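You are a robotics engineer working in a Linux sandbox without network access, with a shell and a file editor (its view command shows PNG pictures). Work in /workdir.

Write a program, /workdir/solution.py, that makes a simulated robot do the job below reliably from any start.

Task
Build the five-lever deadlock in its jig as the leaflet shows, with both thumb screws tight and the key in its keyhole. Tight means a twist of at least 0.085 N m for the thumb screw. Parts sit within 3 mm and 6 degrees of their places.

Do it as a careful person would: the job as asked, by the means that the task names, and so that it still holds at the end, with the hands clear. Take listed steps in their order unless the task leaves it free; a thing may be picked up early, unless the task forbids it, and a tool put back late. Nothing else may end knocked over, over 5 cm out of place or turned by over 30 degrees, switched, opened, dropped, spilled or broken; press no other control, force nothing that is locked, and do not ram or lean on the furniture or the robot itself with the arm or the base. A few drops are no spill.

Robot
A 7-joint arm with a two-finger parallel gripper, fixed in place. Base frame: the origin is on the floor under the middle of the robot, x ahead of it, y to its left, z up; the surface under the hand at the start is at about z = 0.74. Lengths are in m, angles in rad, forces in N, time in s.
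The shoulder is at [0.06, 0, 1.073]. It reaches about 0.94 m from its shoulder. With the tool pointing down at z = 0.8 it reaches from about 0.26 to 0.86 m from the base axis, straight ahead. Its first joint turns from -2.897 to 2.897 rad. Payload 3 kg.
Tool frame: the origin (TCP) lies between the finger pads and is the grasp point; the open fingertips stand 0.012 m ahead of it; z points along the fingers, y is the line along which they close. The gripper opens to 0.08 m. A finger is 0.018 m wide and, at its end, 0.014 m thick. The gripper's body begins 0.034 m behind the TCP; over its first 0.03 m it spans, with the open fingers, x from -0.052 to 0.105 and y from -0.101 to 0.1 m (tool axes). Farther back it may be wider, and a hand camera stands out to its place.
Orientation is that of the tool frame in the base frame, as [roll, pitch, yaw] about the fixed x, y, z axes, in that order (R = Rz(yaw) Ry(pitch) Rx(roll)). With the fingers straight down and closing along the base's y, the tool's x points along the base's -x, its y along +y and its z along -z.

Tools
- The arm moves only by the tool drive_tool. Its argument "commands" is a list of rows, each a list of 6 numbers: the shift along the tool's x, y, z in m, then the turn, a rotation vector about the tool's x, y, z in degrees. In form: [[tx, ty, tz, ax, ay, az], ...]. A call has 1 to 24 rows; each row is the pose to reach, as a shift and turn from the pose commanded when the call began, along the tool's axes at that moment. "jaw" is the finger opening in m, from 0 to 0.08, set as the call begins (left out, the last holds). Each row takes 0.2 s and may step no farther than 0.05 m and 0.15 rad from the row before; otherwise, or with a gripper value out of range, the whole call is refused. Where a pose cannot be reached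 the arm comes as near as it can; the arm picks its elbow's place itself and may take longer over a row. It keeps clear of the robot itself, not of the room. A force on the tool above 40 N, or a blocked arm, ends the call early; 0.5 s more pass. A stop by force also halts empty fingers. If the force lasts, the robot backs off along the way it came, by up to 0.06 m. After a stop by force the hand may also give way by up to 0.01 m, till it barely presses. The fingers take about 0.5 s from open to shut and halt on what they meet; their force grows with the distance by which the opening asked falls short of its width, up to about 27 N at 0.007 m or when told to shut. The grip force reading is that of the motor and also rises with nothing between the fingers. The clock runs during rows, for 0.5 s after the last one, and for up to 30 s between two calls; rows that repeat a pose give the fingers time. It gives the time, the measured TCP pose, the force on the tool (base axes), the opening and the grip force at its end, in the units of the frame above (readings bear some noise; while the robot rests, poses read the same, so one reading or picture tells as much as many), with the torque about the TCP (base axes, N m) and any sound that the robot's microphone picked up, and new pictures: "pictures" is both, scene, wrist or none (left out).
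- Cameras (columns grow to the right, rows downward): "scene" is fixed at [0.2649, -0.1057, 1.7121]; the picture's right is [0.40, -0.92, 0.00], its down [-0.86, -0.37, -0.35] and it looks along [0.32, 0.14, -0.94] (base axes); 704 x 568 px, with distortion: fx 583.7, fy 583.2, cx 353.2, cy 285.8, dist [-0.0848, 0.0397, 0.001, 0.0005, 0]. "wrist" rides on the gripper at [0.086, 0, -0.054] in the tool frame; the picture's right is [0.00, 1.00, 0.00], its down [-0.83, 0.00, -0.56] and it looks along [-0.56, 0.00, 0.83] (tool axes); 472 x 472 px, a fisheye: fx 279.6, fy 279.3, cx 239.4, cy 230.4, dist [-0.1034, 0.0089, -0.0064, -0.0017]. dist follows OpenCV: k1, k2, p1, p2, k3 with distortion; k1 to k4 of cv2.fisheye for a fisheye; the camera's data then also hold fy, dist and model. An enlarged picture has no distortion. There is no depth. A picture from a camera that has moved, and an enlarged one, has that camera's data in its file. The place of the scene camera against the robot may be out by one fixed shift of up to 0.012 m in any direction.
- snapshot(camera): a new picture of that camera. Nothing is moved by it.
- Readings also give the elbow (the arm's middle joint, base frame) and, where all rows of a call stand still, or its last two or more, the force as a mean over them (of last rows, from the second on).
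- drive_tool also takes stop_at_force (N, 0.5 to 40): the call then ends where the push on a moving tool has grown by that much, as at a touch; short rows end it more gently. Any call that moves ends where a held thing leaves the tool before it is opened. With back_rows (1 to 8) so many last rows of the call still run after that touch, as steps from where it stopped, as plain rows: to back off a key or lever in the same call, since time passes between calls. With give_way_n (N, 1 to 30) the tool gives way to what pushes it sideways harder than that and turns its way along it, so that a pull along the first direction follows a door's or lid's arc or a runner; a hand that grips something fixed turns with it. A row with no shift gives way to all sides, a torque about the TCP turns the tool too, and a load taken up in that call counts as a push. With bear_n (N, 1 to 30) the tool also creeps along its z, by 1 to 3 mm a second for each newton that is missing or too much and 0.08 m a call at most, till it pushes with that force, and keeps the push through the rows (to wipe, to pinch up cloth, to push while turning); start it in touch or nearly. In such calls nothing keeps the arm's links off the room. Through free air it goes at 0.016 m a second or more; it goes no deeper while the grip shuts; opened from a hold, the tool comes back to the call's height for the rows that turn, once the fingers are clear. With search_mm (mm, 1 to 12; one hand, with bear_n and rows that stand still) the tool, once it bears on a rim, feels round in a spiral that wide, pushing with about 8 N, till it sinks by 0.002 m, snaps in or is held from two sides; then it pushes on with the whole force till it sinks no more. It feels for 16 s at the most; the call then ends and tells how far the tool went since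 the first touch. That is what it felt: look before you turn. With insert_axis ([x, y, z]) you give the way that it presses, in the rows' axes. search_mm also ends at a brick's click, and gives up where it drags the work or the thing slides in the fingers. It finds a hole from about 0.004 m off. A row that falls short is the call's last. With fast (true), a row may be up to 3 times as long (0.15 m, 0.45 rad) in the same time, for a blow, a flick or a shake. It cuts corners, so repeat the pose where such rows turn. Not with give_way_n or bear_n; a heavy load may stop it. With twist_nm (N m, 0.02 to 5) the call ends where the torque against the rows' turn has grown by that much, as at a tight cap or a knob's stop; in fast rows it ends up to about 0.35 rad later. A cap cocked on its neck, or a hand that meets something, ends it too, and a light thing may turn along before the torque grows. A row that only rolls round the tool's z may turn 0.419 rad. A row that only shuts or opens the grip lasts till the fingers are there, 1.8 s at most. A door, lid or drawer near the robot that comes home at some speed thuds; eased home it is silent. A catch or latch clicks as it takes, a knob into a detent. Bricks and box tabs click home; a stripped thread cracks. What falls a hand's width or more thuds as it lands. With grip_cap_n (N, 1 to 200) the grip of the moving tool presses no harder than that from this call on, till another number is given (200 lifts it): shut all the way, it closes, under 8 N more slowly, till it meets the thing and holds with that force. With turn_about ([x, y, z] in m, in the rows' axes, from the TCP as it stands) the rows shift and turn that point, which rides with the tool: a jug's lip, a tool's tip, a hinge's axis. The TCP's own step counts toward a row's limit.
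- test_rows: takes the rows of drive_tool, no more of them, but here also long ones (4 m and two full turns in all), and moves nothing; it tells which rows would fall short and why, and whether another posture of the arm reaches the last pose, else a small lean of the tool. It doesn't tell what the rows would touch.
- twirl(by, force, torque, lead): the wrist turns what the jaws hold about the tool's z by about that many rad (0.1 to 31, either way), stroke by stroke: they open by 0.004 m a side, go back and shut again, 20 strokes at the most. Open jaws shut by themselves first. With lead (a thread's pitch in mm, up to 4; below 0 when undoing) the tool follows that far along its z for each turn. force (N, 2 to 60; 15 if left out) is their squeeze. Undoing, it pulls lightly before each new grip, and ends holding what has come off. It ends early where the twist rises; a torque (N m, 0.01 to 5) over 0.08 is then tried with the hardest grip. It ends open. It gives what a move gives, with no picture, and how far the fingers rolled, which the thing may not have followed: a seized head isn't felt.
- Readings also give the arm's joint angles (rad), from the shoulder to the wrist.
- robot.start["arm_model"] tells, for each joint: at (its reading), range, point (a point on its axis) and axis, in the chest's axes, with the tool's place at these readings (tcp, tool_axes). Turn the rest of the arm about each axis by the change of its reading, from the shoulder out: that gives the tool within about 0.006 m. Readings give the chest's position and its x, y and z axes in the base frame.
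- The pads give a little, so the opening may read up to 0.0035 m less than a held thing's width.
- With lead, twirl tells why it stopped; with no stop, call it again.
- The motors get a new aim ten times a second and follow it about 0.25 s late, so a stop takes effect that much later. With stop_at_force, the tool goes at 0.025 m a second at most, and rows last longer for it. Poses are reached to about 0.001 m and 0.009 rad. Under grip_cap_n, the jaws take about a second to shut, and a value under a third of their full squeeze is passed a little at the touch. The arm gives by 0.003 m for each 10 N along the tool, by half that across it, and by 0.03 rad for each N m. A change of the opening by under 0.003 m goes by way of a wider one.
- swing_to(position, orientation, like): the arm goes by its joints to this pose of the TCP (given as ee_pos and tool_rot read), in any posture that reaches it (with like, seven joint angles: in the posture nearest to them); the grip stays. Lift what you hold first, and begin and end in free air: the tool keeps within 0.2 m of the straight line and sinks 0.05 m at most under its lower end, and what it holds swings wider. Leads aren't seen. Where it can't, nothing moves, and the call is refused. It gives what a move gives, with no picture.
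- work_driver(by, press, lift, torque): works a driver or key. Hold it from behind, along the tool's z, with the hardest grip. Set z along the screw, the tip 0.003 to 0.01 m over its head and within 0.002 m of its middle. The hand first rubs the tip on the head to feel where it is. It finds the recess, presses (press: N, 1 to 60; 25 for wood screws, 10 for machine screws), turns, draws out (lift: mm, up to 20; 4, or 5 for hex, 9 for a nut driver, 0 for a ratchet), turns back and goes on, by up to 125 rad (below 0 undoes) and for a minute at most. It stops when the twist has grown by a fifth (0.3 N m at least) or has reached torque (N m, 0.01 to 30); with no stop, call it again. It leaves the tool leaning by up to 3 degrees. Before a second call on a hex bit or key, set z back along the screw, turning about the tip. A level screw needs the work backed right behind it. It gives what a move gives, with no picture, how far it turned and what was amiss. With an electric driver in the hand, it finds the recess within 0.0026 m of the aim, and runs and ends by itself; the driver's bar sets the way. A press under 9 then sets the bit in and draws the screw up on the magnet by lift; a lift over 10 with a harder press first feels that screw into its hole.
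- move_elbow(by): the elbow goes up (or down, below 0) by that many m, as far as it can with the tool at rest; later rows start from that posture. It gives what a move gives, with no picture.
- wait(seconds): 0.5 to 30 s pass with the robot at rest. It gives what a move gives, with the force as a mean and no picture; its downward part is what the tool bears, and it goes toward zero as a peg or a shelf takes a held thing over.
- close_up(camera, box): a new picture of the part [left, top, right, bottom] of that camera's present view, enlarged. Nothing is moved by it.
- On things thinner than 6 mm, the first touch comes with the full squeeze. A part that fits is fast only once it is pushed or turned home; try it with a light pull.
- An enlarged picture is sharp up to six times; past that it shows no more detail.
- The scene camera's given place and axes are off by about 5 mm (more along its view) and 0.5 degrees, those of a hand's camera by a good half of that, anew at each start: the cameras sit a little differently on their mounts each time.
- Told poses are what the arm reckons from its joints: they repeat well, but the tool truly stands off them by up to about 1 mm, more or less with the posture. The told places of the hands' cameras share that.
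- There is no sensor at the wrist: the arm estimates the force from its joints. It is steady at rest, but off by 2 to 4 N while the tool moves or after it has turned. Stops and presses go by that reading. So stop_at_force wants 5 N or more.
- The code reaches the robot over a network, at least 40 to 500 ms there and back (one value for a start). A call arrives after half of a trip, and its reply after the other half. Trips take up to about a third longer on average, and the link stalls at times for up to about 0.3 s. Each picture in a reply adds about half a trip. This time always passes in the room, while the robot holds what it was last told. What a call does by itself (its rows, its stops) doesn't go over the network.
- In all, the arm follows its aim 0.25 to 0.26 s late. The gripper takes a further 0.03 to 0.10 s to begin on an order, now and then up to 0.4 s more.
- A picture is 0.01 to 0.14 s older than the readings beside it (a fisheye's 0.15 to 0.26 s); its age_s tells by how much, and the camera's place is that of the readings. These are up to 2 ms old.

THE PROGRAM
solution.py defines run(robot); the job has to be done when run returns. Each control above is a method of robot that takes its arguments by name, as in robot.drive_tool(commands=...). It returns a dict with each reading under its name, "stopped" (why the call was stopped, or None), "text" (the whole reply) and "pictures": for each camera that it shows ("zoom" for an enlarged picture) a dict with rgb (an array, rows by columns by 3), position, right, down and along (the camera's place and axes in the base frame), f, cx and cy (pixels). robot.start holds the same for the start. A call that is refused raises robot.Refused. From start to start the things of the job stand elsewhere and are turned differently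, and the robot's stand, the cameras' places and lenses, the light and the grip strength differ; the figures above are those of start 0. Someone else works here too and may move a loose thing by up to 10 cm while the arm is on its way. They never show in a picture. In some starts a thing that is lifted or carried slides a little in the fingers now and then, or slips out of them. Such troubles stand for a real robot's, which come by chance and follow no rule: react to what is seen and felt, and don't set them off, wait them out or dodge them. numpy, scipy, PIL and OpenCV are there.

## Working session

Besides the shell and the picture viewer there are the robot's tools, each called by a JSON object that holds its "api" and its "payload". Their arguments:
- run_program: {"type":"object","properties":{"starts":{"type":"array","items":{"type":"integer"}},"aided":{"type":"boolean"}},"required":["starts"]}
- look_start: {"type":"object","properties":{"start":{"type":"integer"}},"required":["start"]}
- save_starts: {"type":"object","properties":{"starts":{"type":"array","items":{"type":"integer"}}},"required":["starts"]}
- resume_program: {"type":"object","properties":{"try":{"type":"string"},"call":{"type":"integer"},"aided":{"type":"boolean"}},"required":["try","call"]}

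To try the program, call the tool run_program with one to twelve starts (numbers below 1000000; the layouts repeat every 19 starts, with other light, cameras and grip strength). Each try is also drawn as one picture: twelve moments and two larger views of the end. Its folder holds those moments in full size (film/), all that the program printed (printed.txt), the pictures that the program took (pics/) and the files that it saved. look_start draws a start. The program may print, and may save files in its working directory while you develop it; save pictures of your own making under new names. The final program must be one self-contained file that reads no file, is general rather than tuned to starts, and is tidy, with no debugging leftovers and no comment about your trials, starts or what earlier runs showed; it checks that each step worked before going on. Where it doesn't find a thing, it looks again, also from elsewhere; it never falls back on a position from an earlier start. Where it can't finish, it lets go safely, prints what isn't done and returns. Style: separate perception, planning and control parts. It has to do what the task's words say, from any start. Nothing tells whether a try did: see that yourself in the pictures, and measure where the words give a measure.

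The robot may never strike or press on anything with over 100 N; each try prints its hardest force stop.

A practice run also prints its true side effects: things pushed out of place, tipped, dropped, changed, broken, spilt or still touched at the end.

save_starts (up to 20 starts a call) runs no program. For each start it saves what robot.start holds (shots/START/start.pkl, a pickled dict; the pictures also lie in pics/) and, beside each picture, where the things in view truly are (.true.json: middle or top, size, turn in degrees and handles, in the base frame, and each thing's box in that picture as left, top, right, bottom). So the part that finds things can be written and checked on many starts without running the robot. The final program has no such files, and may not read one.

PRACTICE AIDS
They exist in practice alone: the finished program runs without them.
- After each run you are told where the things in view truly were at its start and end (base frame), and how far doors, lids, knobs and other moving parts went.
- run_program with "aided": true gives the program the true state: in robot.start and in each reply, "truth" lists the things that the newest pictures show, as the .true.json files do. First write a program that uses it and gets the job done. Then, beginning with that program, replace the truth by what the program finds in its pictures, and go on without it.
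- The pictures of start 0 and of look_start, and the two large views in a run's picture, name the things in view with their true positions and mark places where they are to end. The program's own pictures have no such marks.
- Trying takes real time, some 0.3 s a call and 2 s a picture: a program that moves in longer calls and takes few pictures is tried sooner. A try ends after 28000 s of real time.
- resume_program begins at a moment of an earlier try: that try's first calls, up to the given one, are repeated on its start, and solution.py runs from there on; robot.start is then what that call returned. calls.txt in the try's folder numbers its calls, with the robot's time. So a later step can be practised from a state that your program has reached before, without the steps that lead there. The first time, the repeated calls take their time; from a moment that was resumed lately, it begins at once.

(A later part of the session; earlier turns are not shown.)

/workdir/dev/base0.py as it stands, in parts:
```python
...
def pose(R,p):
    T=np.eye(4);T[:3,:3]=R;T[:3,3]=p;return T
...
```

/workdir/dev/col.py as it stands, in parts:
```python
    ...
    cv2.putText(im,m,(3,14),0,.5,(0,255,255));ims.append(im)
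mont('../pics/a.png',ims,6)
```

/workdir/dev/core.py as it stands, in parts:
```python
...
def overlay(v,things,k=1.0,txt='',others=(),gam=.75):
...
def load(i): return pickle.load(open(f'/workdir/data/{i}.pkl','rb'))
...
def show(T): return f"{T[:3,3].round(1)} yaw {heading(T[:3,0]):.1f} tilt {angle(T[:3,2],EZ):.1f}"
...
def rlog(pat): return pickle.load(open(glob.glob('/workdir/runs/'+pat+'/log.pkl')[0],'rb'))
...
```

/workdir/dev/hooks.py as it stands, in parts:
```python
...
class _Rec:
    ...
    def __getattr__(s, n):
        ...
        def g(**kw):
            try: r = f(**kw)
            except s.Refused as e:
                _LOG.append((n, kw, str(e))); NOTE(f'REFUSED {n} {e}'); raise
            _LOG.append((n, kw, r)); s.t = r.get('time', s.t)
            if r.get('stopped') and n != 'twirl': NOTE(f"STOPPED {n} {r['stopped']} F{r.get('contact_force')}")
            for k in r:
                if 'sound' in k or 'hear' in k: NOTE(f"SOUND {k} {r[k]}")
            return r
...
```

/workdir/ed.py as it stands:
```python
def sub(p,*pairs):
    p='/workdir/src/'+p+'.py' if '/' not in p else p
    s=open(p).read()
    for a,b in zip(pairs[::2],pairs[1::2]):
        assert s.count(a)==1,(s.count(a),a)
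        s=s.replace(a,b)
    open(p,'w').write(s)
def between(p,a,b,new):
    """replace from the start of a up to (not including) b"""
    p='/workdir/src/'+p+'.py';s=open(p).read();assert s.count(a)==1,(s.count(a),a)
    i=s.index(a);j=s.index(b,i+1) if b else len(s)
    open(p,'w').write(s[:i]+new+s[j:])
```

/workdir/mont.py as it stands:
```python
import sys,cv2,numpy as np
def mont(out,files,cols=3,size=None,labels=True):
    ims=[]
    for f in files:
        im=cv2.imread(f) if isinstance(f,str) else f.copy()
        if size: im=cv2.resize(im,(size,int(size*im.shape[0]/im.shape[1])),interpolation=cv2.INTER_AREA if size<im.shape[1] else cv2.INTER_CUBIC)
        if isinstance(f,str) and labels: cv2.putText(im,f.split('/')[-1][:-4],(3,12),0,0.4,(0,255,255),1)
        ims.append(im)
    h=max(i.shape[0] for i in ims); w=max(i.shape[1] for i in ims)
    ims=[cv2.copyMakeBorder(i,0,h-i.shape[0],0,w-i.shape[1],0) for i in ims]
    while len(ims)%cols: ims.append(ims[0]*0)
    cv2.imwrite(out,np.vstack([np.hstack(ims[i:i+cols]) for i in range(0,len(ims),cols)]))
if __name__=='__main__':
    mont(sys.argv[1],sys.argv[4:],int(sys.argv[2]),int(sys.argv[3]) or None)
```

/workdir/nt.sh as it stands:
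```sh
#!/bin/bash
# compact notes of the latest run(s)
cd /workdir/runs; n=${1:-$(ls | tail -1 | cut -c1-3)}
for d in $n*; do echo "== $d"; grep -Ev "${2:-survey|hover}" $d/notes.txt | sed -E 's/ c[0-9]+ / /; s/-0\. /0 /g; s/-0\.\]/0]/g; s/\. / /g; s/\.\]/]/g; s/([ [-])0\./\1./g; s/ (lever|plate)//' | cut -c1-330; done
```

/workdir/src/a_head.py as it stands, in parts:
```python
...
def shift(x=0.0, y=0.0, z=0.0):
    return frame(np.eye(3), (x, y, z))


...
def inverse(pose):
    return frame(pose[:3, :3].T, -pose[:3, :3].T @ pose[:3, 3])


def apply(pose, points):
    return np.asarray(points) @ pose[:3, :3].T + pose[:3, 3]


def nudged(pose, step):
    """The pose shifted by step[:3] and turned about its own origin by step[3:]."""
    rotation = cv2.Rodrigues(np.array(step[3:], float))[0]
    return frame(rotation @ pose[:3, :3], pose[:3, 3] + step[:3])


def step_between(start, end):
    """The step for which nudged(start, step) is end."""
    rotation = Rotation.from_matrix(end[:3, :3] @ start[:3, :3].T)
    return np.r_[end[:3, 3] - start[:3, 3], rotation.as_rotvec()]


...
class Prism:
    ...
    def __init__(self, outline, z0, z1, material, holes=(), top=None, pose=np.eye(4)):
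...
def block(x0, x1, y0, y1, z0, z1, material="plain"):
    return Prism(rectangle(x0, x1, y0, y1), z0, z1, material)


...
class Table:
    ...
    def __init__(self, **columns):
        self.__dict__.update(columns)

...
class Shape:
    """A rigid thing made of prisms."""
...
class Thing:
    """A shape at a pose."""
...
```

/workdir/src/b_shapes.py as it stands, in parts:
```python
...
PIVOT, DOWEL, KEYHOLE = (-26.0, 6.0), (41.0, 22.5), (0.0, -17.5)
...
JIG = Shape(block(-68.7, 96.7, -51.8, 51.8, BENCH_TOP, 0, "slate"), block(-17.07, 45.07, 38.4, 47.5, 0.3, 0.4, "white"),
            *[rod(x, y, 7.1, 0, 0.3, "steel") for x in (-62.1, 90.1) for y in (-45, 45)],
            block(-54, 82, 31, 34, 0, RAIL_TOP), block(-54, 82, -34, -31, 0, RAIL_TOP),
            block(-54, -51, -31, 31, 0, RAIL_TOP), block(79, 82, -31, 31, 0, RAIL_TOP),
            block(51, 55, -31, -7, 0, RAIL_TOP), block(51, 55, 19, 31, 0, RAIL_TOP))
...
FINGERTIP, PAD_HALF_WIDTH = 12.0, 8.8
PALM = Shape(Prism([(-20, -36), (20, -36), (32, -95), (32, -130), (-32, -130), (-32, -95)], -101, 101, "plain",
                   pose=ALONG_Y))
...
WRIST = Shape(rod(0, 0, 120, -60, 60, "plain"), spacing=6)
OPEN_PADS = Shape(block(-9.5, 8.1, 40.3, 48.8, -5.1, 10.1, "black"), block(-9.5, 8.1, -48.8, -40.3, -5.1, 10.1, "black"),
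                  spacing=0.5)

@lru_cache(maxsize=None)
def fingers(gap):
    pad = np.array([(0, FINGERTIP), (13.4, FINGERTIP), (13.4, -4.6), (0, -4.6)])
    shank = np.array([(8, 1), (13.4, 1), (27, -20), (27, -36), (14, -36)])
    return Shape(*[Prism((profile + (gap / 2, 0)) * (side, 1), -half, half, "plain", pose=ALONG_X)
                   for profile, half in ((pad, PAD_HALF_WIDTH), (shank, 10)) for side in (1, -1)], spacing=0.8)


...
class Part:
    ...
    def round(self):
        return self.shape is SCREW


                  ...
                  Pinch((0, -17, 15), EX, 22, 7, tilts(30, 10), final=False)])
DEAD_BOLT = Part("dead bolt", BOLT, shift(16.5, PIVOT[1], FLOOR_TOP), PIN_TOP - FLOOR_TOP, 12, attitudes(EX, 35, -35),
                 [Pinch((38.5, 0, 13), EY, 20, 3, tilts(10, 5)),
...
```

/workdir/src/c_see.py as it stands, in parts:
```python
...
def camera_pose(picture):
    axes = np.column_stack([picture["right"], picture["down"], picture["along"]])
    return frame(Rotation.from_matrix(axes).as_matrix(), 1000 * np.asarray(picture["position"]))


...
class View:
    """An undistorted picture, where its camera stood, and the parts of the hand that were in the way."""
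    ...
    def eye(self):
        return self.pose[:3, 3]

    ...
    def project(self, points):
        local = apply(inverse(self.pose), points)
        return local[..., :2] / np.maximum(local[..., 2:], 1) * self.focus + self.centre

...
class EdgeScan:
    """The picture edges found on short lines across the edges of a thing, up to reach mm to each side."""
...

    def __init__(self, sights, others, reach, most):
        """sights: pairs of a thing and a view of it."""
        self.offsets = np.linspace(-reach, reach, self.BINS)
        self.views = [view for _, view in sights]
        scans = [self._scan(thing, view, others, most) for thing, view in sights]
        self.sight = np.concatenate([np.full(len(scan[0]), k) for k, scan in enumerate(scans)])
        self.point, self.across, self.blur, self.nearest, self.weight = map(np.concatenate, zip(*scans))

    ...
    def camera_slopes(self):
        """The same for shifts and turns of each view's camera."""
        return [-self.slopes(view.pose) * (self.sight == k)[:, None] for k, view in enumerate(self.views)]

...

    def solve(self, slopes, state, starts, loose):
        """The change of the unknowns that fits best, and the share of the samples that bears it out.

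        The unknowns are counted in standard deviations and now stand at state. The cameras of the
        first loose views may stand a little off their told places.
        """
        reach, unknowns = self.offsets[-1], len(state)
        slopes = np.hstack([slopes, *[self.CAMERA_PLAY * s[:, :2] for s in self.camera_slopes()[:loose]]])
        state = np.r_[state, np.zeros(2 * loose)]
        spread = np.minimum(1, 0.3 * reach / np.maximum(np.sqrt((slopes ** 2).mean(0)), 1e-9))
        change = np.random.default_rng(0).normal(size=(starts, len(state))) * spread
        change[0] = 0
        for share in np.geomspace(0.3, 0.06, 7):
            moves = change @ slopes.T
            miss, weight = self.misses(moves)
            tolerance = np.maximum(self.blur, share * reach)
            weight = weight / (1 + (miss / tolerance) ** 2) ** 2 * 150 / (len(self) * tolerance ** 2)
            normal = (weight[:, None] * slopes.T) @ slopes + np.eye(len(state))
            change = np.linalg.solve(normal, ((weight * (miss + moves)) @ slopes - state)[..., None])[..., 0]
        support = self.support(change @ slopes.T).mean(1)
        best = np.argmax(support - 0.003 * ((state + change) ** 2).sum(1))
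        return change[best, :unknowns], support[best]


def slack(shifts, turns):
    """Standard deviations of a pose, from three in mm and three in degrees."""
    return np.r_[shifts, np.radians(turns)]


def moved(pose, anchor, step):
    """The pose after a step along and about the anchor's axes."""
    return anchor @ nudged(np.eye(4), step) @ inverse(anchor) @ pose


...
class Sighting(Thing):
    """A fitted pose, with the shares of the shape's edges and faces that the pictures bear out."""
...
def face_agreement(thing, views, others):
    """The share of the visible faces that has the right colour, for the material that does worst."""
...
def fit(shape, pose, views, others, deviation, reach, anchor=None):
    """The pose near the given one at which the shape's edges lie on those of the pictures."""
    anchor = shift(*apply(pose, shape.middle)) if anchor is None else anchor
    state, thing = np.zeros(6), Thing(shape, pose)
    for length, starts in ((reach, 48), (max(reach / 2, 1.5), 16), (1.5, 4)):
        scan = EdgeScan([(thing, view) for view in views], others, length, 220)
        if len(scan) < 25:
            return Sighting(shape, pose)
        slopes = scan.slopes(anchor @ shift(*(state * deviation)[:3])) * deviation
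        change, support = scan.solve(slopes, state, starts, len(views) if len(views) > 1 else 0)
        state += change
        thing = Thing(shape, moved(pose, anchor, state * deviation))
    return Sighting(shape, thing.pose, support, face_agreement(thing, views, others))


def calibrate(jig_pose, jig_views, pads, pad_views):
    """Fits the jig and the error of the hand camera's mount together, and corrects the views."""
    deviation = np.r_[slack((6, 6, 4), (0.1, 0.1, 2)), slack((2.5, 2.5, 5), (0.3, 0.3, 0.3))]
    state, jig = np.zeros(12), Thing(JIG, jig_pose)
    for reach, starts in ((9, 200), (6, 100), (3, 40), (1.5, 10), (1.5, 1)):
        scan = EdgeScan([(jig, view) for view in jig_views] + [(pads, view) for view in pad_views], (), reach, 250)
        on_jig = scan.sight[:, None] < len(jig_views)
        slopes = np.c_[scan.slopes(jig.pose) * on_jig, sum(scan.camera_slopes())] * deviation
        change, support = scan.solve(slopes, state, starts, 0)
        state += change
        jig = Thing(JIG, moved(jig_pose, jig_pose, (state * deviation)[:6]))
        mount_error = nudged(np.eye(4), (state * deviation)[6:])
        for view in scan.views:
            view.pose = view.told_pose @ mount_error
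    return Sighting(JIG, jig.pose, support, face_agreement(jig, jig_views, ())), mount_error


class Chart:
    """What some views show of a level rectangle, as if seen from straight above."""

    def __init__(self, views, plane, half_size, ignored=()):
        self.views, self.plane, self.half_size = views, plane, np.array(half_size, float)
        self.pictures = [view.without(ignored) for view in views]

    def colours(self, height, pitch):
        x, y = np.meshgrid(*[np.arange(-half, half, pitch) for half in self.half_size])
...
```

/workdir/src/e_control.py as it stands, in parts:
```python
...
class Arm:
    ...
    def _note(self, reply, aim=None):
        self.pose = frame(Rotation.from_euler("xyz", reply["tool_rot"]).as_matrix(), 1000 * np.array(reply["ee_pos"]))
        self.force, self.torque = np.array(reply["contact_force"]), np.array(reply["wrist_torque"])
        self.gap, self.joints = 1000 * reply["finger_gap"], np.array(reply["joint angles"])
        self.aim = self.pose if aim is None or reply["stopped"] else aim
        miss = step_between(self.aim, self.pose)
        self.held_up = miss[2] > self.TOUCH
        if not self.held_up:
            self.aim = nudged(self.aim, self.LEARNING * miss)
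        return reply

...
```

{"api": "run_program", "payload": {"starts": [22,3,4,6], "aided": true}}

```text
start 22: the program ran to its end; ended at 294 s after 210 calls; force stops 0; side effects: none; picture: runs/015_start22/film.png
truly, at the start (base frame, m): lock case middle [0.512, 0.144, 0.76], turned -125.0 degrees; bolt keep middle [0.495, -0.034, 0.75], turned -37.0 degrees; dead bolt middle [0.626, 0.161, 0.757], turned 62.0 degrees; red lever middle [0.628, -0.249, 0.759], turned -90.0 degrees; white lever middle [0.568, -0.174, 0.759], turned -89.0 degrees; blue lever middle [0.69, -0.249, 0.759], turned -90.0 degrees; black lever middle [0.566, -0.249, 0.759], turned -90.0 degrees; green lever middle [0.622, -0.167, 0.759], turned -87.0 degrees; spacer plate middle [0.688, -0.173, 0.759], turned -90.0 degrees; cover plate middle [0.708, 0.166, 0.759], turned -90.0 degrees; lever key middle [0.736, -0.257, 0.784], turned -90.0 degrees; thumb screw middle [0.485, 0.05, 0.75], turned -50.0 degrees; thumb screw middle [0.646, 0.077, 0.758], turned 77.0 degrees; rivet middle [0.576, 0.295, 0.765], turned -90.0 degrees; rivet middle [0.624, 0.295, 0.765], turned -90.0 degrees
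truly, at the end (base frame, m): lock case middle [0.512, 0.144, 0.76], turned -125.0 degrees; bolt keep middle [0.495, -0.034, 0.75], turned -37.0 degrees; dead bolt middle [0.626, 0.161, 0.757], turned 62.0 degrees; red lever middle [0.628, -0.249, 0.759], turned -90.0 degrees; white lever middle [0.568, -0.174, 0.759], turned -89.0 degrees; blue lever middle [0.69, -0.249, 0.759], turned -90.0 degrees; black lever middle [0.566, -0.249, 0.759], turned -90.0 degrees; green lever middle [0.622, -0.167, 0.759], turned -87.0 degrees; spacer plate middle [0.688, -0.173, 0.759], turned -90.0 degrees; cover plate middle [0.708, 0.166, 0.759], turned -90.0 degrees; lever key middle [0.736, -0.257, 0.784], turned -90.0 degrees; thumb screw middle [0.485, 0.05, 0.75], turned -50.0 degrees; thumb screw middle [0.646, 0.077, 0.758], turned 77.0 degrees; face cap middle [0.496, -0.364, 0.753], turned -90.0 degrees; detent ring middle [0.426, -0.352, 0.752], turned -90.0 degrees; rivet middle [0.576, 0.295, 0.765], turned -90.0 degrees
sim 294 s, cpu 2 s, 210 calls

start 3: the program ran to its end; ended at 109 s after 73 calls; force stops 1, the hardest at 40 N; side effects: none; picture: runs/015_start3/film.png
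truly, at the start (base frame, m): lock case middle [0.512, 0.144, 0.76], turned -125.0 degrees; bolt keep middle [0.495, -0.034, 0.75], turned -37.0 degrees; dead bolt middle [0.626, 0.161, 0.757], turned 62.0 degrees; red lever middle [0.628, -0.249, 0.759], turned -90.0 degrees; white lever middle [0.568, -0.174, 0.759], turned -89.0 degrees; blue lever middle [0.69, -0.249, 0.759], turned -90.0 degrees; black lever middle [0.566, -0.249, 0.759], turned -90.0 degrees; green lever middle [0.622, -0.167, 0.759], turned -87.0 degrees; spacer plate middle [0.688, -0.173, 0.759], turned -90.0 degrees; cover plate middle [0.708, 0.166, 0.759], turned -90.0 degrees; lever key middle [0.736, -0.257, 0.784], turned -90.0 degrees; thumb screw middle [0.485, 0.05, 0.75], turned -50.0 degrees; thumb screw middle [0.646, 0.077, 0.758], turned 77.0 degrees; contact rotor middle [0.426, -0.408, 0.757], turned -90.0 degrees; detent ring middle [0.426, -0.352, 0.752], turned -90.0 degrees; switch base middle [0.419, -0.468, 0.76], turned -78.0 degrees
truly, at the end (base frame, m): lock case middle [0.512, 0.144, 0.76], turned -125.0 degrees; bolt keep middle [0.495, -0.034, 0.75], turned -37.0 degrees; dead bolt middle [0.626, 0.161, 0.757], turned 62.0 degrees; white lever middle [0.568, -0.174, 0.759], turned -89.0 degrees; black lever middle [0.566, -0.249, 0.759], turned -90.0 degrees; green lever middle [0.622, -0.167, 0.759], turned -87.0 degrees; cover plate middle [0.708, 0.166, 0.759], turned -90.0 degrees; thumb screw middle [0.485, 0.05, 0.75], turned -50.0 degrees; thumb screw middle [0.646, 0.077, 0.758], turned 77.0 degrees; deadlock leaflet middle [0.893, -0.103, 0.873], turned -93.0 degrees; rivet middle [0.624, 0.295, 0.765], turned -90.0 degrees; rivet middle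 [0.576, 0.295, 0.765], turned -90.0 degrees; locking bar middle [0.576, 0.343, 0.76], turned -90.0 degrees; face cap middle [0.496, -0.364, 0.753], turned -90.0 degrees; detent ring middle [0.426, -0.352, 0.752], turned -90.0 degrees; shackle middle [0.662, 0.366, 0.78], turned -90.0 degrees
'flat', T(0, 0)); touch('flat90', T(0, 0, 90))
                            ~~~~~^^^^^^^^^^^^^^^^^^^^^^^
  File "solution.py", line 1691, in touch
    arm.drive([raised(tool, dz)], rest=2); rec.append((arm.pose, arm.force))
    ~~~~~~~~~^^^^^^^^^^^^^^^^^^^^^^^^^^^^
  File "solution.py", line 1307, in drive
    raise Mishap(stopped)
<run_path>.Mishap: stopped in row 3: the force on the tool passed its limit at 40 N (the readings are from after the stop); the commanded pose is now the measured one

sim 108 s, cpu 2 s, 73 calls

start 4: the program ran to its end; ended at 104 s after 76 calls; force stops 0; side effects: none; picture: runs/015_start4/film.png
truly, at the start (base frame, m): lock case middle [0.259, 0.492, 0.753], turned 6.0 degrees; bolt keep middle [0.13, 0.559, 0.75], turned 157.0 degrees; dead bolt middle [0.242, 0.625, 0.757], turned -126.0 degrees; red lever middle [0.506, 0.439, 0.758], turned -45.0 degrees; white lever middle [0.416, 0.455, 0.759], turned -45.0 degrees; blue lever middle [0.558, 0.489, 0.759], turned -45.0 degrees; black lever middle [0.47, 0.401, 0.759], turned -45.0 degrees; green lever middle [0.46, 0.503, 0.759], turned -48.0 degrees; spacer plate middle [0.508, 0.542, 0.759], turned -46.0 degrees; cover plate middle [0.277, 0.795, 0.759], turned -45.0 degrees; lever key middle [0.596, 0.516, 0.784], turned -45.0 degrees; thumb screw middle [0.454, 0.603, 0.75], turned 136.0 degrees; thumb screw middle [0.609, 0.569, 0.75], turned -132.0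 degrees; rivet middle [0.092, 0.793, 0.765], turned -45.0 degrees; rivet middle [0.126, 0.827, 0.765], turned -45.0 degrees; locking bar middle [0.058, 0.827, 0.76], turned -45.0 degrees
truly, at the end (base frame, m): lock case middle [0.259, 0.492, 0.753], turned 6.0 degrees; bolt keep middle [0.13, 0.559, 0.75], turned 157.0 degrees; dead bolt middle [0.242, 0.625, 0.757], turned -126.0 degrees; red lever middle [0.506, 0.439, 0.758], turned -45.0 degrees; white lever middle [0.416, 0.455, 0.759], turned -45.0 degrees; blue lever middle [0.558, 0.489, 0.759], turned -45.0 degrees; black lever middle [0.47, 0.401, 0.759], turned -45.0 degrees; green lever middle [0.46, 0.503, 0.759], turned -48.0 degrees; spacer plate middle [0.508, 0.542, 0.759], turned -46.0 degrees; cover plate middle [0.277, 0.795, 0.759], turned -45.0 degrees; lever key middle [0.596, 0.516, 0.784], turned -45.0 degrees; thumb screw middle [0.454, 0.603, 0.75], turned 136.0 degrees; thumb screw middle [0.609, 0.569, 0.75], turned -132.0 degrees; deadlock leaflet middle [0.482, 0.835, 0.873], turned -48.0 degrees; rivet middle [0.126, 0.827, 0.765], turned -45.0 degrees; rivet middle [0.092, 0.793, 0.765], turned -45.0 degrees
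sim 104 s, cpu 2 s, 76 calls

start 6: the program ran to its end; ended at 116 s after 76 calls; force stops 0; side effects: none; picture: runs/015_start6/film.png
truly, at the start (base frame, m): lock case middle [0.5, 0.396, 0.761], turned 57.0 degrees; bolt keep middle [0.688, 0.121, 0.75], turned -76.0 degrees; dead bolt middle [0.47, 0.223, 0.755], turned -167.0 degrees; red lever middle [0.568, -0.048, 0.758], turned -90.0 degrees; white lever middle [0.508, 0.036, 0.759], turned -90.0 degrees; blue lever middle [0.64, -0.049, 0.759], turned -90.0 degrees; black lever middle [0.516, -0.049, 0.759], turned -90.0 degrees; green lever middle [0.582, 0.029, 0.759], turned -85.0 degrees; spacer plate middle [0.638, 0.027, 0.759], turned -90.0 degrees; cover plate middle [0.649, 0.362, 0.759], turned -90.0 degrees; lever key middle [0.686, -0.057, 0.784], turned -90.0 degrees; thumb screw middle [0.402, 0.097, 0.75], turned 142.0 degrees; thumb screw middle [0.437, 0.144, 0.75], turned -44.0 degrees; face cap middle [0.446, -0.164, 0.753], turned -90.0 degrees; ignition housing middle [0.446, -0.247, 0.769], turned -100.0 degrees; detent ring middle [0.376, -0.152, 0.752], turned -90.0 degrees
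truly, at the end (base frame, m): lock case middle [0.5, 0.396, 0.761], turned 57.0 degrees; bolt keep middle [0.688, 0.121, 0.75], turned -76.0 degrees; dead bolt middle [0.47, 0.223, 0.755], turned -167.0 degrees; red lever middle [0.568, -0.048, 0.758], turned -90.0 degrees; white lever middle [0.508, 0.036, 0.759], turned -90.0 degrees; blue lever middle [0.64, -0.049, 0.759], turned -90.0 degrees; black lever middle [0.516, -0.049, 0.759], turned -90.0 degrees; green lever middle [0.582, 0.029, 0.759], turned -85.0 degrees; spacer plate middle [0.638, 0.027, 0.759], turned -90.0 degrees; cover plate middle [0.649, 0.362, 0.759], turned -90.0 degrees; lever key middle [0.686, -0.057, 0.784], turned -90.0 degrees; thumb screw middle [0.402, 0.097, 0.75], turned 142.0 degrees; thumb screw middle [0.437, 0.144, 0.75], turned -44.0 degrees; deadlock leaflet middle [0.857, 0.203, 0.873], turned -83.0 degrees; rivet middle [0.574, 0.495, 0.765], turned -90.0 degrees; rivet middle [0.526, 0.495, 0.765], turned -90.0 degrees
sim 116 s, cpu 2 s, 76 calls
```

```bash
cd /workdir/dev; cat > q.py <<'E'
from core import *
import inspect as I
src=open('../src/c_see.py').read();s=src[src.index('def calibrate'):src.index('class Chart')].replace('(0.3, 0.3, 0.3)','(1,1,1)').replace('(2.5, 2.5, 5)','(5,5,5)').replace('(0.1, 0.1, 2)','(.3,.3,2)');exec(s)
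ims=[];R={}
for n in (22,4,6):
    D=pickle.load(open(f'../runs/015_start{n}/x2.pkl','rb'))
    def V(p,gap=80,hand=True):
        T=camera_pose(p)@inverse(D['mount']);v=View(p,np.eye(4),D['bc'],(Thing(fingers(gap),T),Thing(PALM,T)) if hand else ());v.tool=T;return v
    for ds in ((160,),(230,),(330,),(160,330),(160,230,330)):
        jv=[V(p) for d,p in D['jig'] if d in ds]
        jig,dX=calibrate(D['J'],jv,None,[]);s=step_between(np.eye(4),dX);E=D['mount']@dX@inverse(D['mount'])
        print(n,ds,s[:3],np.degrees(s[3:]),'at tcp',E[:3,3],round(jig.edges,2),show(jig.pose))
    R[n]=(jig.pose,dX)
    for name,rec in D['touch']:
        print('   ',name,' '.join(f"{apply(inverse(jig.pose),p[:3,3])[2]:.1f}/{f[2]:.0f}" for p,f in rec[-7:]), apply(inverse(jig.pose),rec[-1][0][:3,3]))
    if n==22:
        for g,s,p in D['pads']:
            v=V(p,0,False);v.pose=v.told_pose@dX;g=max(g,0)
            ims.append(overlay(v,[Thing(Shape(*[block(-8.75,8.75,*sorted((k*g/2,k*(g/2+8.5))),-5,11,'black') for k in (-1,1)]),v.tool)],1,f'{g:.1f}',gam=.55))
pickle.dump(R,open('x2cal.pkl','wb'))
mont('../pics/a.png',ims,3)
st,L=rlog('015_start3')
for n,kw,r in L[-7:]: print(r['ee_pos'],r['contact_force'],r['finger_gap'])
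E
python q.py
```

```text
22 (160,) [ 0.61 -0.99 -2.27] [0.06 0.27 0.12] at tcp [ 2.15  0.96 -1.23] 0.72 [606.4 -16.6 749. ] yaw -90.0 tilt 0.1
22 (230,) [ 0.23 -1.65 -2.2 ] [-0.01  0.35  0.17] at tcp [ 2.59  0.68 -0.89] 0.77 [606.5 -17.  748.8] yaw -90.0 tilt 0.2
22 (330,) [ 0.65 -1.78 -2.68] [-0.05  0.27  0.06] at tcp [ 2.94  1.05 -1.28] 0.75 [606.7 -16.8 749.3] yaw -90.0 tilt 0.0
22 (160, 330) [ 0.52 -0.55 -2.25] [0.18 0.27 0.13] at tcp [ 1.9   0.88 -1.27] 0.71 [606.6 -16.7 749.1] yaw -90.0 tilt 0.0
22 (160, 230, 330) [ 0.5  -0.64 -2.19] [0.18 0.32 0.01] at tcp [ 1.93  1.02 -1.19] 0.72 [606.5 -16.7 749. ] yaw -89.9 tilt 0.1
    flat 15.4/-0 14.6/-1 13.4/-1 13.4/-1 12.8/1 12.8/6 [ 0.18 -0.1  12.79]
    flat90 15.5/0 14.5/-1 13.5/0 13.1/2 13.1/4 13.1/6 [-0.32  0.01 13.09]
    tilt25 18.0/-0 16.6/-1 15.5/-0 15.3/3 15.3/5 [-0.32  0.31 15.29]
    tilt-25 17.7/-1 16.8/-1 15.7/-2 15.4/1 15.4/3 15.4/5 [-0.52  0.11 15.39]
    y5 15.9/1 14.8/2 13.8/2 12.7/1 12.6/3 12.6/6 [ 29.79 -56.75  12.63]
    y8 15.5/0 14.5/-1 14.5/-1 13.0/2 12.8/4 12.7/9 [ 29.58 -60.05  12.73]
    y10 15.7/0 14.8/-1 13.7/0 13.0/0 12.9/3 12.8/8 [ 29.58 -61.85  12.83]
    y12 16.5/1 14.8/1 13.4/1 13.1/2 13.0/6 [ 29.77 -63.85  13.03]
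    y14 15.5/-0 14.8/-2 13.8/0 13.2/0 13.0/2 13.0/5 12.9/8 [ 29.17 -65.64  12.94]
    x6 15.3/1 14.8/-1 13.5/-0 12.9/1 12.9/1 12.8/8 [ 29.88 -58.65  12.83]
    x8 15.6/1 14.5/0 13.6/1 12.9/-0 12.9/2 12.8/8 [ 29.58 -60.15  12.83]
    x10 11.6/0 10.7/0 9.7/1 8.6/0 7.6/0 6.7/1 5.7/2 [ 28.97 -61.65   5.73]
4 (160,) [1.21 2.31 1.26] [ 0.27 -0.21 -0.14] at tcp [-2.36  0.97  0.16] 0.36 [334.4 601.  747.7] yaw -44.6 tilt 0.0
4 (230,) [0.74 1.64 1.29] [-0.05  0.08 -0.02] at tcp [-2.13  0.9   0.07] 0.38 [334.4 602.  748.1] yaw -44.8 tilt 0.2
4 (330,) [1.06 2.75 2.28] [-0.35  0.22  0.09] at tcp [-3.89  1.36 -0.2 ] 0.4 [335.2 605.8 748.1] yaw -44.7 tilt 0.1
4 (160, 330) [1.32 1.48 0.27] [ 0.1  -0.21 -0.11] at tcp [-1.28  1.06 -0.46] 0.34 [334.8 601.  747.4] yaw -44.7 tilt 0.1
4 (160, 230, 330) [1.27 1.52 0.43] [ 0.1  -0.15 -0.24] at tcp [-1.39  1.2  -0.35] 0.34 [334.7 601.1 747.5] yaw -44.6 tilt 0.0
    flat 15.4/-1 14.9/0 14.9/3 14.9/5 [-0.57  0.34 14.91]
    flat90 16.1/-2 14.8/-0 14.8/3 14.8/5 [-0.85  0.2  14.81]
6 (160,) [ 0.75  0.58 -1.06] [-0.    0.17  0.08] at tcp [ 0.12  0.96 -1.2 ] 0.68 [556.9 182.7 747.3] yaw -89.6 tilt 0.1
6 (230,) [ 0.77  0.61 -1.3 ] [-0.01  0.18  0.09] at tcp [ 0.22  1.   -1.42] 0.71 [556.8 182.9 747.3] yaw -89.6 tilt 0.1
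6 (330,) [ 0.02 -0.63 -2.01] [-0.23  0.22  0.26] at tcp [ 1.44  0.19 -1.64] 0.72 [556.9 183.  747.5] yaw -89.7 tilt 0.1
6 (160, 330) [ 0.97  0.77 -1.17] [0.05 0.09 0.16] at tcp [ 0.07  1.   -1.33] 0.69 [556.9 182.8 747.3] yaw -89.7 tilt 0.1
6 (160, 230, 330) [ 0.88  0.8  -1.21] [ 0.05  0.17 -0.  ] at tcp [ 0.07  1.15 -1.37] 0.69 [556.8 182.9 747.3] yaw -89.5 tilt 0.1
    flat 15.7/1 15.2/2 15.2/4 15.2/6 [-0.44 -0.07 15.22]
    flat90 15.9/0 14.9/1 14.9/4 14.8/8 [-0.04  0.13 14.82]
[0.6048, -0.0181, 0.7646] [-0.5, -0.8, 2.5] 0.0
[0.605, -0.0182, 0.7659] [-0.5, -0.7, 3.2] 0.0
[0.6053, -0.0185, 0.7654] [-0.4, -0.4, 2.9] 0.0
[0.6052, -0.0185, 0.7654] [-0.4, -0.6, 2.9] 0.0
[0.6052, -0.0186, 0.7637] [-0.1, -0.2, 2.7] 0.0
[0.6046, -0.0188, 0.7628] [-0.7, -1.3, 2.4] 0.0
[0.605, -0.0184, 0.7625] [-1.2, -1.5, 3.2] 0.0
```

View /workdir/pics/a.png

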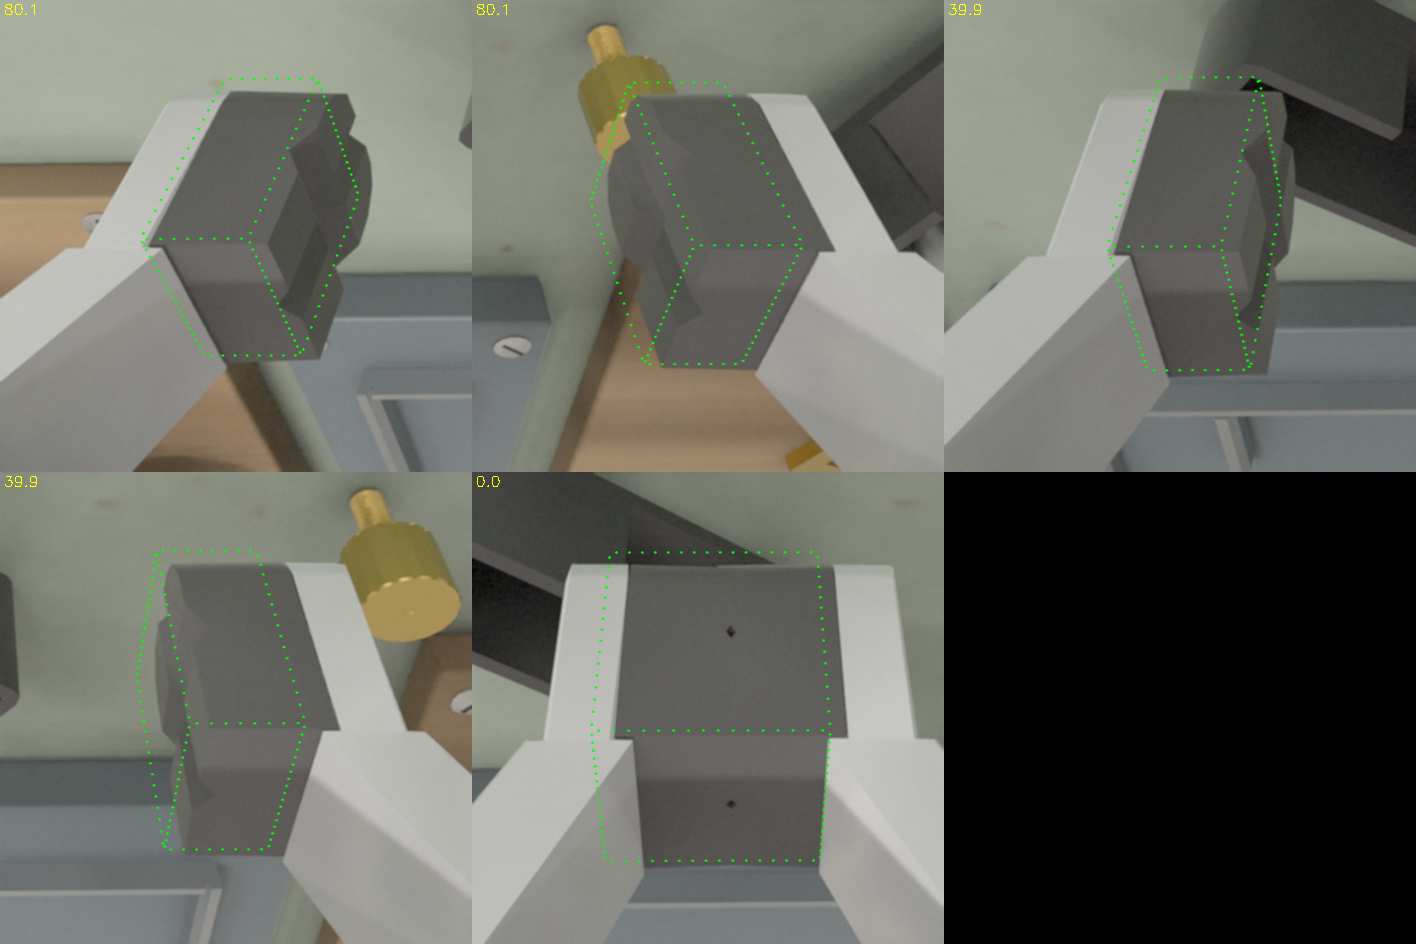

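```bash
cd /workdir/dev; cat > q.py <<'E'
from core import *
from scipy.optimize import least_squares
R=pickle.load(open('x2cal.pkl','rb'));D=pickle.load(open(f'../runs/015_start22/x2.pkl','rb'));J,dX=R[22]
V=[]
for g,s,p in D['pads']:
    v=View(p);v.pose=shift(z=-.9)@D['mount']@dX;V.append(v)
P={'tip outer':[(0,-1,231,92),(1,1,278,94),(2,-1,221,91),(3,1,286,91),(4,-1,158,94),(4,1,362,94)],
'top outer':[(0,-1,147,246),(1,1,363,251),(2,-1,167,254),(3,1,340,258),(4,-1,143,265),(4,1,375,265)],
'back outer':[(0,-1,226,361),(1,1,285,369),(2,-1,223,376),(3,1,284,384),(4,-1,172,396),(4,1,349,394)],
'finger top':[(0,-1,84,248),(1,1,426,253),(2,-1,102,256),(3,1,406,260),(4,-1,73,268),(4,1,443,267)]}
G=[40.05,40.05,19.95,19.95,0]
for n,pts in P.items():
    r=least_squares(lambda x:np.concatenate([V[k].project(np.array([x[0],x[3]+s*(G[k]+x[1]),x[2]]))-(u,w) for k,s,u,w in pts]),[0,8,0,0]);print(n,r.x,abs(r.fun).max())
for u,w in((259,159),(259,332)):
    v=V[4];d=v.pose[:3,:3]@np.r_[(np.array([u,w])-v.centre)/v.focus,1];print([v.eye+d*(x-v.eye[0])/d[0] for x in (9,10,0,1)])
for run,f in (('015_start3',0),('014',0)):
  st,L=rlog(run+'*')
  for k,(n,kw,r) in enumerate(L):
    if r.get('stopped') and '40 N' in r['stopped']:
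        print(kw,[ (l[2].get('time'),l[2].get('ee_pos'),l[2].get('finger_gap')) for l in L[k-2:k+2]]);print(' '.join(r['text'].split('\n')[:8]+r['text'].split('\n')[11:]))
E
python q.py
```

```text
tip outer [9.94 8.34 7.67 1.53] 5.485114140139103
top outer [10.8   8.22 -7.79  1.5 ] 7.178706993311437
back outer [-6.19  7.01 -7.77  1.58] 6.828748149465071
finger top [10.74 12.94 -7.93  1.47] 6.099012444607752
[array([9.  , 1.46, 2.23]), array([10.  ,  1.46,  1.48]), array([0.  , 1.47, 8.98]), array([1.  , 1.47, 8.23])]
[array([  9.  ,   1.47, -11.5 ]), array([ 10.  ,   1.47, -12.08]), array([ 0.  ,  1.47, -6.32]), array([ 1.  ,  1.47, -6.9 ])]
{'commands': [[-0.0001639026353945283, -0.00021041249777658776, 0.0008334215956883782, -0.00679315897770426, 0.022917762473040785, -0.0018581651996394826], [-0.0001639026353945283, -0.00021041249777658776, 0.0008334215956883782, -0.00679315897770426, 0.022917762473040785, -0.0018581651996394826], [-0.0001639026353945283, -0.00021041249777658776, 0.0008334215956883782, -0.00679315897770426, 0.022917762473040785, -0.0018581651996394826]]} [(106.2, [0.6052, -0.0186, 0.7637], 0.0), (107.4, [0.6046, -0.0188, 0.7628], 0.0), (108.5, [0.605, -0.0184, 0.7625], 0.0)]
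time: 108.5 ee_pos: [0.605, -0.0184, 0.7625] tool_rot: [-3.141, 0.002, -1.572] contact_force: [-1.2, -1.5, 3.2] mean force: [-2.27, -1.49, 6.32] wrist_torque: [0.07, -0.04, -0.02] finger_gap: 0.0 grip_force: 0.0 chest position: [0.0001, 0.0001, 1.073] chest axes: [[1.0, 0.0, 0.0], [0.0, 1.0, 0.0], [0.0, 0.0, 1.0]] stops so far: 1, the hardest at 40 N stopped in row 3: the force on the tool passed its limit at 40 N (the readings are from after the stop); the commanded pose is now the measured one
{'commands': [[0.0, 0.0, 0.0, 0.0, 0.0, 0.0], [0.0, 0.0, 0.0, 0.0, 0.0, 0.0], [0.0, 0.0, 0.0, 0.0, 0.0, 0.0]], 'jaw': 0.03} [(360.3, [0.6111, -0.0077, 0.7834], 0.0234), (None, None, None), (361.8, [0.6097, -0.0079, 0.7835], 0.0304), (363.7, [0.6098, -0.008, 0.7837], 0.0364)]
time: 361.8 ee_pos: [0.6097, -0.0079, 0.7835] tool_rot: [3.136, -0.071, 1.604] contact_force: [1.3, 1.7, -3.0] mean force: [2.39, -2.25, 1.7] wrist_torque: [-0.05, 0.34, -0.28] finger_gap: 0.0304 grip_force: 0.0 chest position: [-0.0001, -0.0001, 1.0728] chest axes: [[1.0, 0.0, 0.0], [0.0, 1.0, 0.0], [0.0, 0.0, 1.0]] stops so far: 1, the hardest at 40 N stopped in row 1: the force on the tool passed its limit at 40 N (the readings are from after the stop); the commanded pose is now the measured one
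```

```bash
cd /workdir/dev; python - <<'E'
s=open('q.py').read();s=s[:s.index('for run,f')]
s=s.replace("(G[k]+x[1])","(G[k]+x[1]+(k==4)*x[4])").replace("[0,8,0,0]","[0,8,0,0,0]")
exec(s)
E
```

```text
tip outer [ 7.35  9.71  9.81  1.53 -1.29] 0.9684310115975165
top outer [ 7.8   9.82 -5.88  1.49 -1.51] 0.9180081428444851
back outer [-9.74  8.52 -5.92  1.58 -1.47] 0.9886818191087059
finger top [ 8.05 14.54 -6.22  1.47 -1.36] 0.9265555619020915
[array([9.  , 1.46, 2.23]), array([10.  ,  1.46,  1.48]), array([0.  , 1.47, 8.98]), array([1.  , 1.47, 8.23])]
[array([  9.  ,   1.47, -11.5 ]), array([ 10.  ,   1.47, -12.08]), array([ 0.  ,  1.47, -6.32]), array([ 1.  ,  1.47, -6.9 ])]
```

```bash
cd /workdir; ./nt.sh 014 zzz | sed -n '18,27p;141,149p' | cut -c1-120; head -5 runs/014*/calls.txt | cut -c1-150; python - <<'E'
from ed import *
between('b_shapes','OPEN_PADS = ','@lru_cache','''OPEN_PADS = Shape(*[block(-8.77, 8.77, *sorted((side * inner, side * outer)), top, end, material) for side in (1, -1)
                    for inner, outer, top, end, material in ((41, 42, -5.9, 9.45, "plain"),
                                                             (42, 49.8, -5.9, 9.45, "black"),
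                                                             (48.5, 54.5, -7, -5.9, "plain"))], spacing=0.3)


''')
sub('b_shapes','(13.4, FINGERTIP), (13.4, -4.6), (0, -4.6)','(14.5, FINGERTIP), (14.5, -6), (0, -6)','(8, 1), (13.4, 1)','(8, 1), (14.5, 1)','shift(16.5, PIVOT','shift(16, PIVOT')
between('c_see','def calibrate','class Chart','''def calibrate(jig_pose, views):
    """Fits the jig and the error of the hand camera's mount together, and corrects the views."""
    deviation = np.r_[slack((6, 6, 4), (0.1, 0.1, 2)), slack((2.5, 2.5, 5), (0.3, 0.3, 0.3))]
    state, jig = np.zeros(12), Thing(JIG, jig_pose)
    for reach, starts in ((9, 200), (6, 100), (3, 40), (1.5, 10), (1.5, 1)):
        scan = EdgeScan(jig, views, (), reach, 250)
        slopes = np.c_[scan.slopes(jig.pose), sum(scan.camera_slopes())] * deviation
        change, support = scan.solve(slopes, state, starts, 0)
        state += change
        jig = Thing(JIG, moved(jig_pose, jig_pose, (state * deviation)[:6]))
        mount_error = nudged(np.eye(4), (state * deviation)[6:])
        for view in views:
            view.pose = view.told_pose @ mount_error
    return Sighting(JIG, jig.pose, support, face_agreement(jig, views, ())), mount_error


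''')
sub('c_see','''    def __init__(self, sights, others, reach, most):
        """sights: pairs of a thing and a view of it."""
''','''    def __init__(self, thing, views, others, reach, most):
''','self.views = [view for _, view in sights]','self.views = views','for thing, view in sights]','for view in views]',
'EdgeScan([(thing, view) for view in views], others','EdgeScan(thing, views, others',
'''    state, thing = np.zeros(6), Thing(shape, pose)
''','''    state, thing = np.zeros(6), Thing(shape, pose)
    loose = len(views) if np.ptp([view.eye for view in views], axis=0).max() > 1 else 0
''','starts, len(views) if len(views) > 1 else 0)','starts, loose)')
E
cd dev; cat > q.py <<'E'
from core import *
ims=[]
for n in (22,4,6):
    D=pickle.load(open(f'../runs/015_start{n}/x2.pkl','rb'))
    def V(p,dX=np.eye(4),hand=True):
        T=camera_pose(p)@inverse(D['mount']);v=View(p,dX,D['bc'],(Thing(fingers(80),T),Thing(PALM,T)) if hand else ());v.tool=T;return v
    for ds in ((160,),(160,330),(230,)):
        jv=[V(p) for d,p in D['jig'] if d in ds]
        jig,dX=calibrate(D['J'],jv)
        pv=[V(p,dX,False) for g,s,p in D['pads'][:2]];T=pv[0].tool
        f=fit(OPEN_PADS,T,pv,(),slack((3,3,3),(.1,.1,.1)),5,T);o=step_between(np.eye(4),inverse(T)@f.pose)
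        print(n,ds,f'{f.edges:.2f} {f.faces:.2f}',o[:3],np.degrees(o[3:]),'touch',[round(apply(inverse(jig.pose),(rec[-1][0]@shift(*o[:3]))[:3,3])[2],2) for _,rec in D['touch'][:2]],'jig z',jig.pose[2,3]+o[2])
    ims+=[overlay(v,[f],.7,gam=.55) for v in pv]+[overlay(jv[0],[jig],.7)]+[overlay(jv[2],[jig],.7)]
mont('../pics/a.png',ims,4)
E
python q.py
```

```text
17 hover lock case e0.61 f0.90 d[.3 .1 -.2][.1 -.1 0]
18 gripped err[-.1 -.4 -.1][0 .2 -.1] F[.8 -1.4 1.3] gap 59.8
19 in hand lock case e0.53 f0.91 d[1.2 1.8 -.2][-.1 .3 0]
20 in hand lock case e0.58 f0.95 d[.1 0 0][-.1 0 0]
21 base e0.66 f0.89 d[.1 .2 .1][0 0 .1]
22 above err[.2 0 6.2][-.1 .1 .1] F[-.6 -3 -1.4] gap 59.8
23 down .0 True err[.2 -.4 4.5][.1 .1 .1] F[.4 -8.6 6] gap 59.8
24 in hand lock case e0.59 f0.96 d[0 0 -.1][0 0 0]
25 inspect lock case e0.68 f0.99 [-.4 .3 .3] y-.2 t0.2
26 seat lock case e0.68 f0.99 d[-.4 .3 .3][0 .1 -.2]
140 gripped err[-.1 0 -.2][.1 0 0] F[.6 -1.7 1.4] gap 59.2
141 in hand cover e0.72 f0.94 d[1.4 1.2 -.2][0 0 0]
142 in hand cover e0.73 f0.94 d[.1 0 -.1][0 -.1 0]
143 base e0.52 f0.77 d[.2 .1 -.2][0 0 -.3]
144 above err[.6 .1 6][-.2 -.1 .3] F[1.8 -2.3 -1.2] gap 59.2
145 down .0 True err[.5 -.6 1.7][0 .1 -.1] F[1 -5.6 6.4] gap 59.2
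146 in hand cover e0.73 f0.95 d[0 .1 0][.1 1.1 .1]
147 inspect cover e0.79 f0.99 [-1 .8 21.7] y0.0 t0.3
148 seat cover e0.79 f0.99 d[-1 .8 .7][.2 0 0]
1 1.1 s drive_tool
2 1.3 s close_up
3 4.1 s drive_tool
4 6.6 s drive_tool
5 6.9 s close_up
22 (160,) 0.72 0.92 [-0.66  1.7   0.39] [ 0.04 -0.05 -0.02] touch [np.float64(11.91), np.float64(12.2)] jig z 749.8905309634633
22 (160, 330) 0.72 0.92 [-0.89  1.45  0.56] [-0.02 -0.04  0.02] touch [np.float64(11.9), np.float64(12.19)] jig z 749.9016974846592
22 (230,) 0.71 0.92 [-0.48  1.82  0.43] [ 0.04 -0.05 -0.01] touch [np.float64(11.76), np.float64(12.06)] jig z 750.0375604822672
4 (160,) 0.40 0.62 [-2.49  1.88  0.93] [ 0.04  0.03 -0.02] touch [np.float64(14.3), np.float64(14.19)] jig z 748.1060460420613
4 (160, 330) 0.38 0.60 [-2.11  2.13  0.64] [ 0.09  0.01 -0.04] touch [np.float64(15.1), np.float64(15.0)] jig z 747.2989535451388
4 (230,) 0.41 0.60 [-4.47  2.94  1.94] [0.   0.03 0.  ] touch [np.float64(13.75), np.float64(13.65)] jig z 748.6563169339521
6 (160,) 0.65 0.89 [-1.7   1.12  3.53] [ 0.13 -0.03 -0.09] touch [np.float64(11.97), np.float64(11.57)] jig z 750.5361803438326
6 (160, 330) 0.65 0.89 [-1.7   1.13  3.44] [ 0.13 -0.03 -0.08] touch [np.float64(12.11), np.float64(11.7)] jig z 750.3991319223519
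6 (230,) 0.65 0.89 [-1.58  1.26  3.29] [ 0.13 -0.03 -0.09] touch [np.float64(12.19), np.float64(11.79)] jig z 750.3155268167319
```

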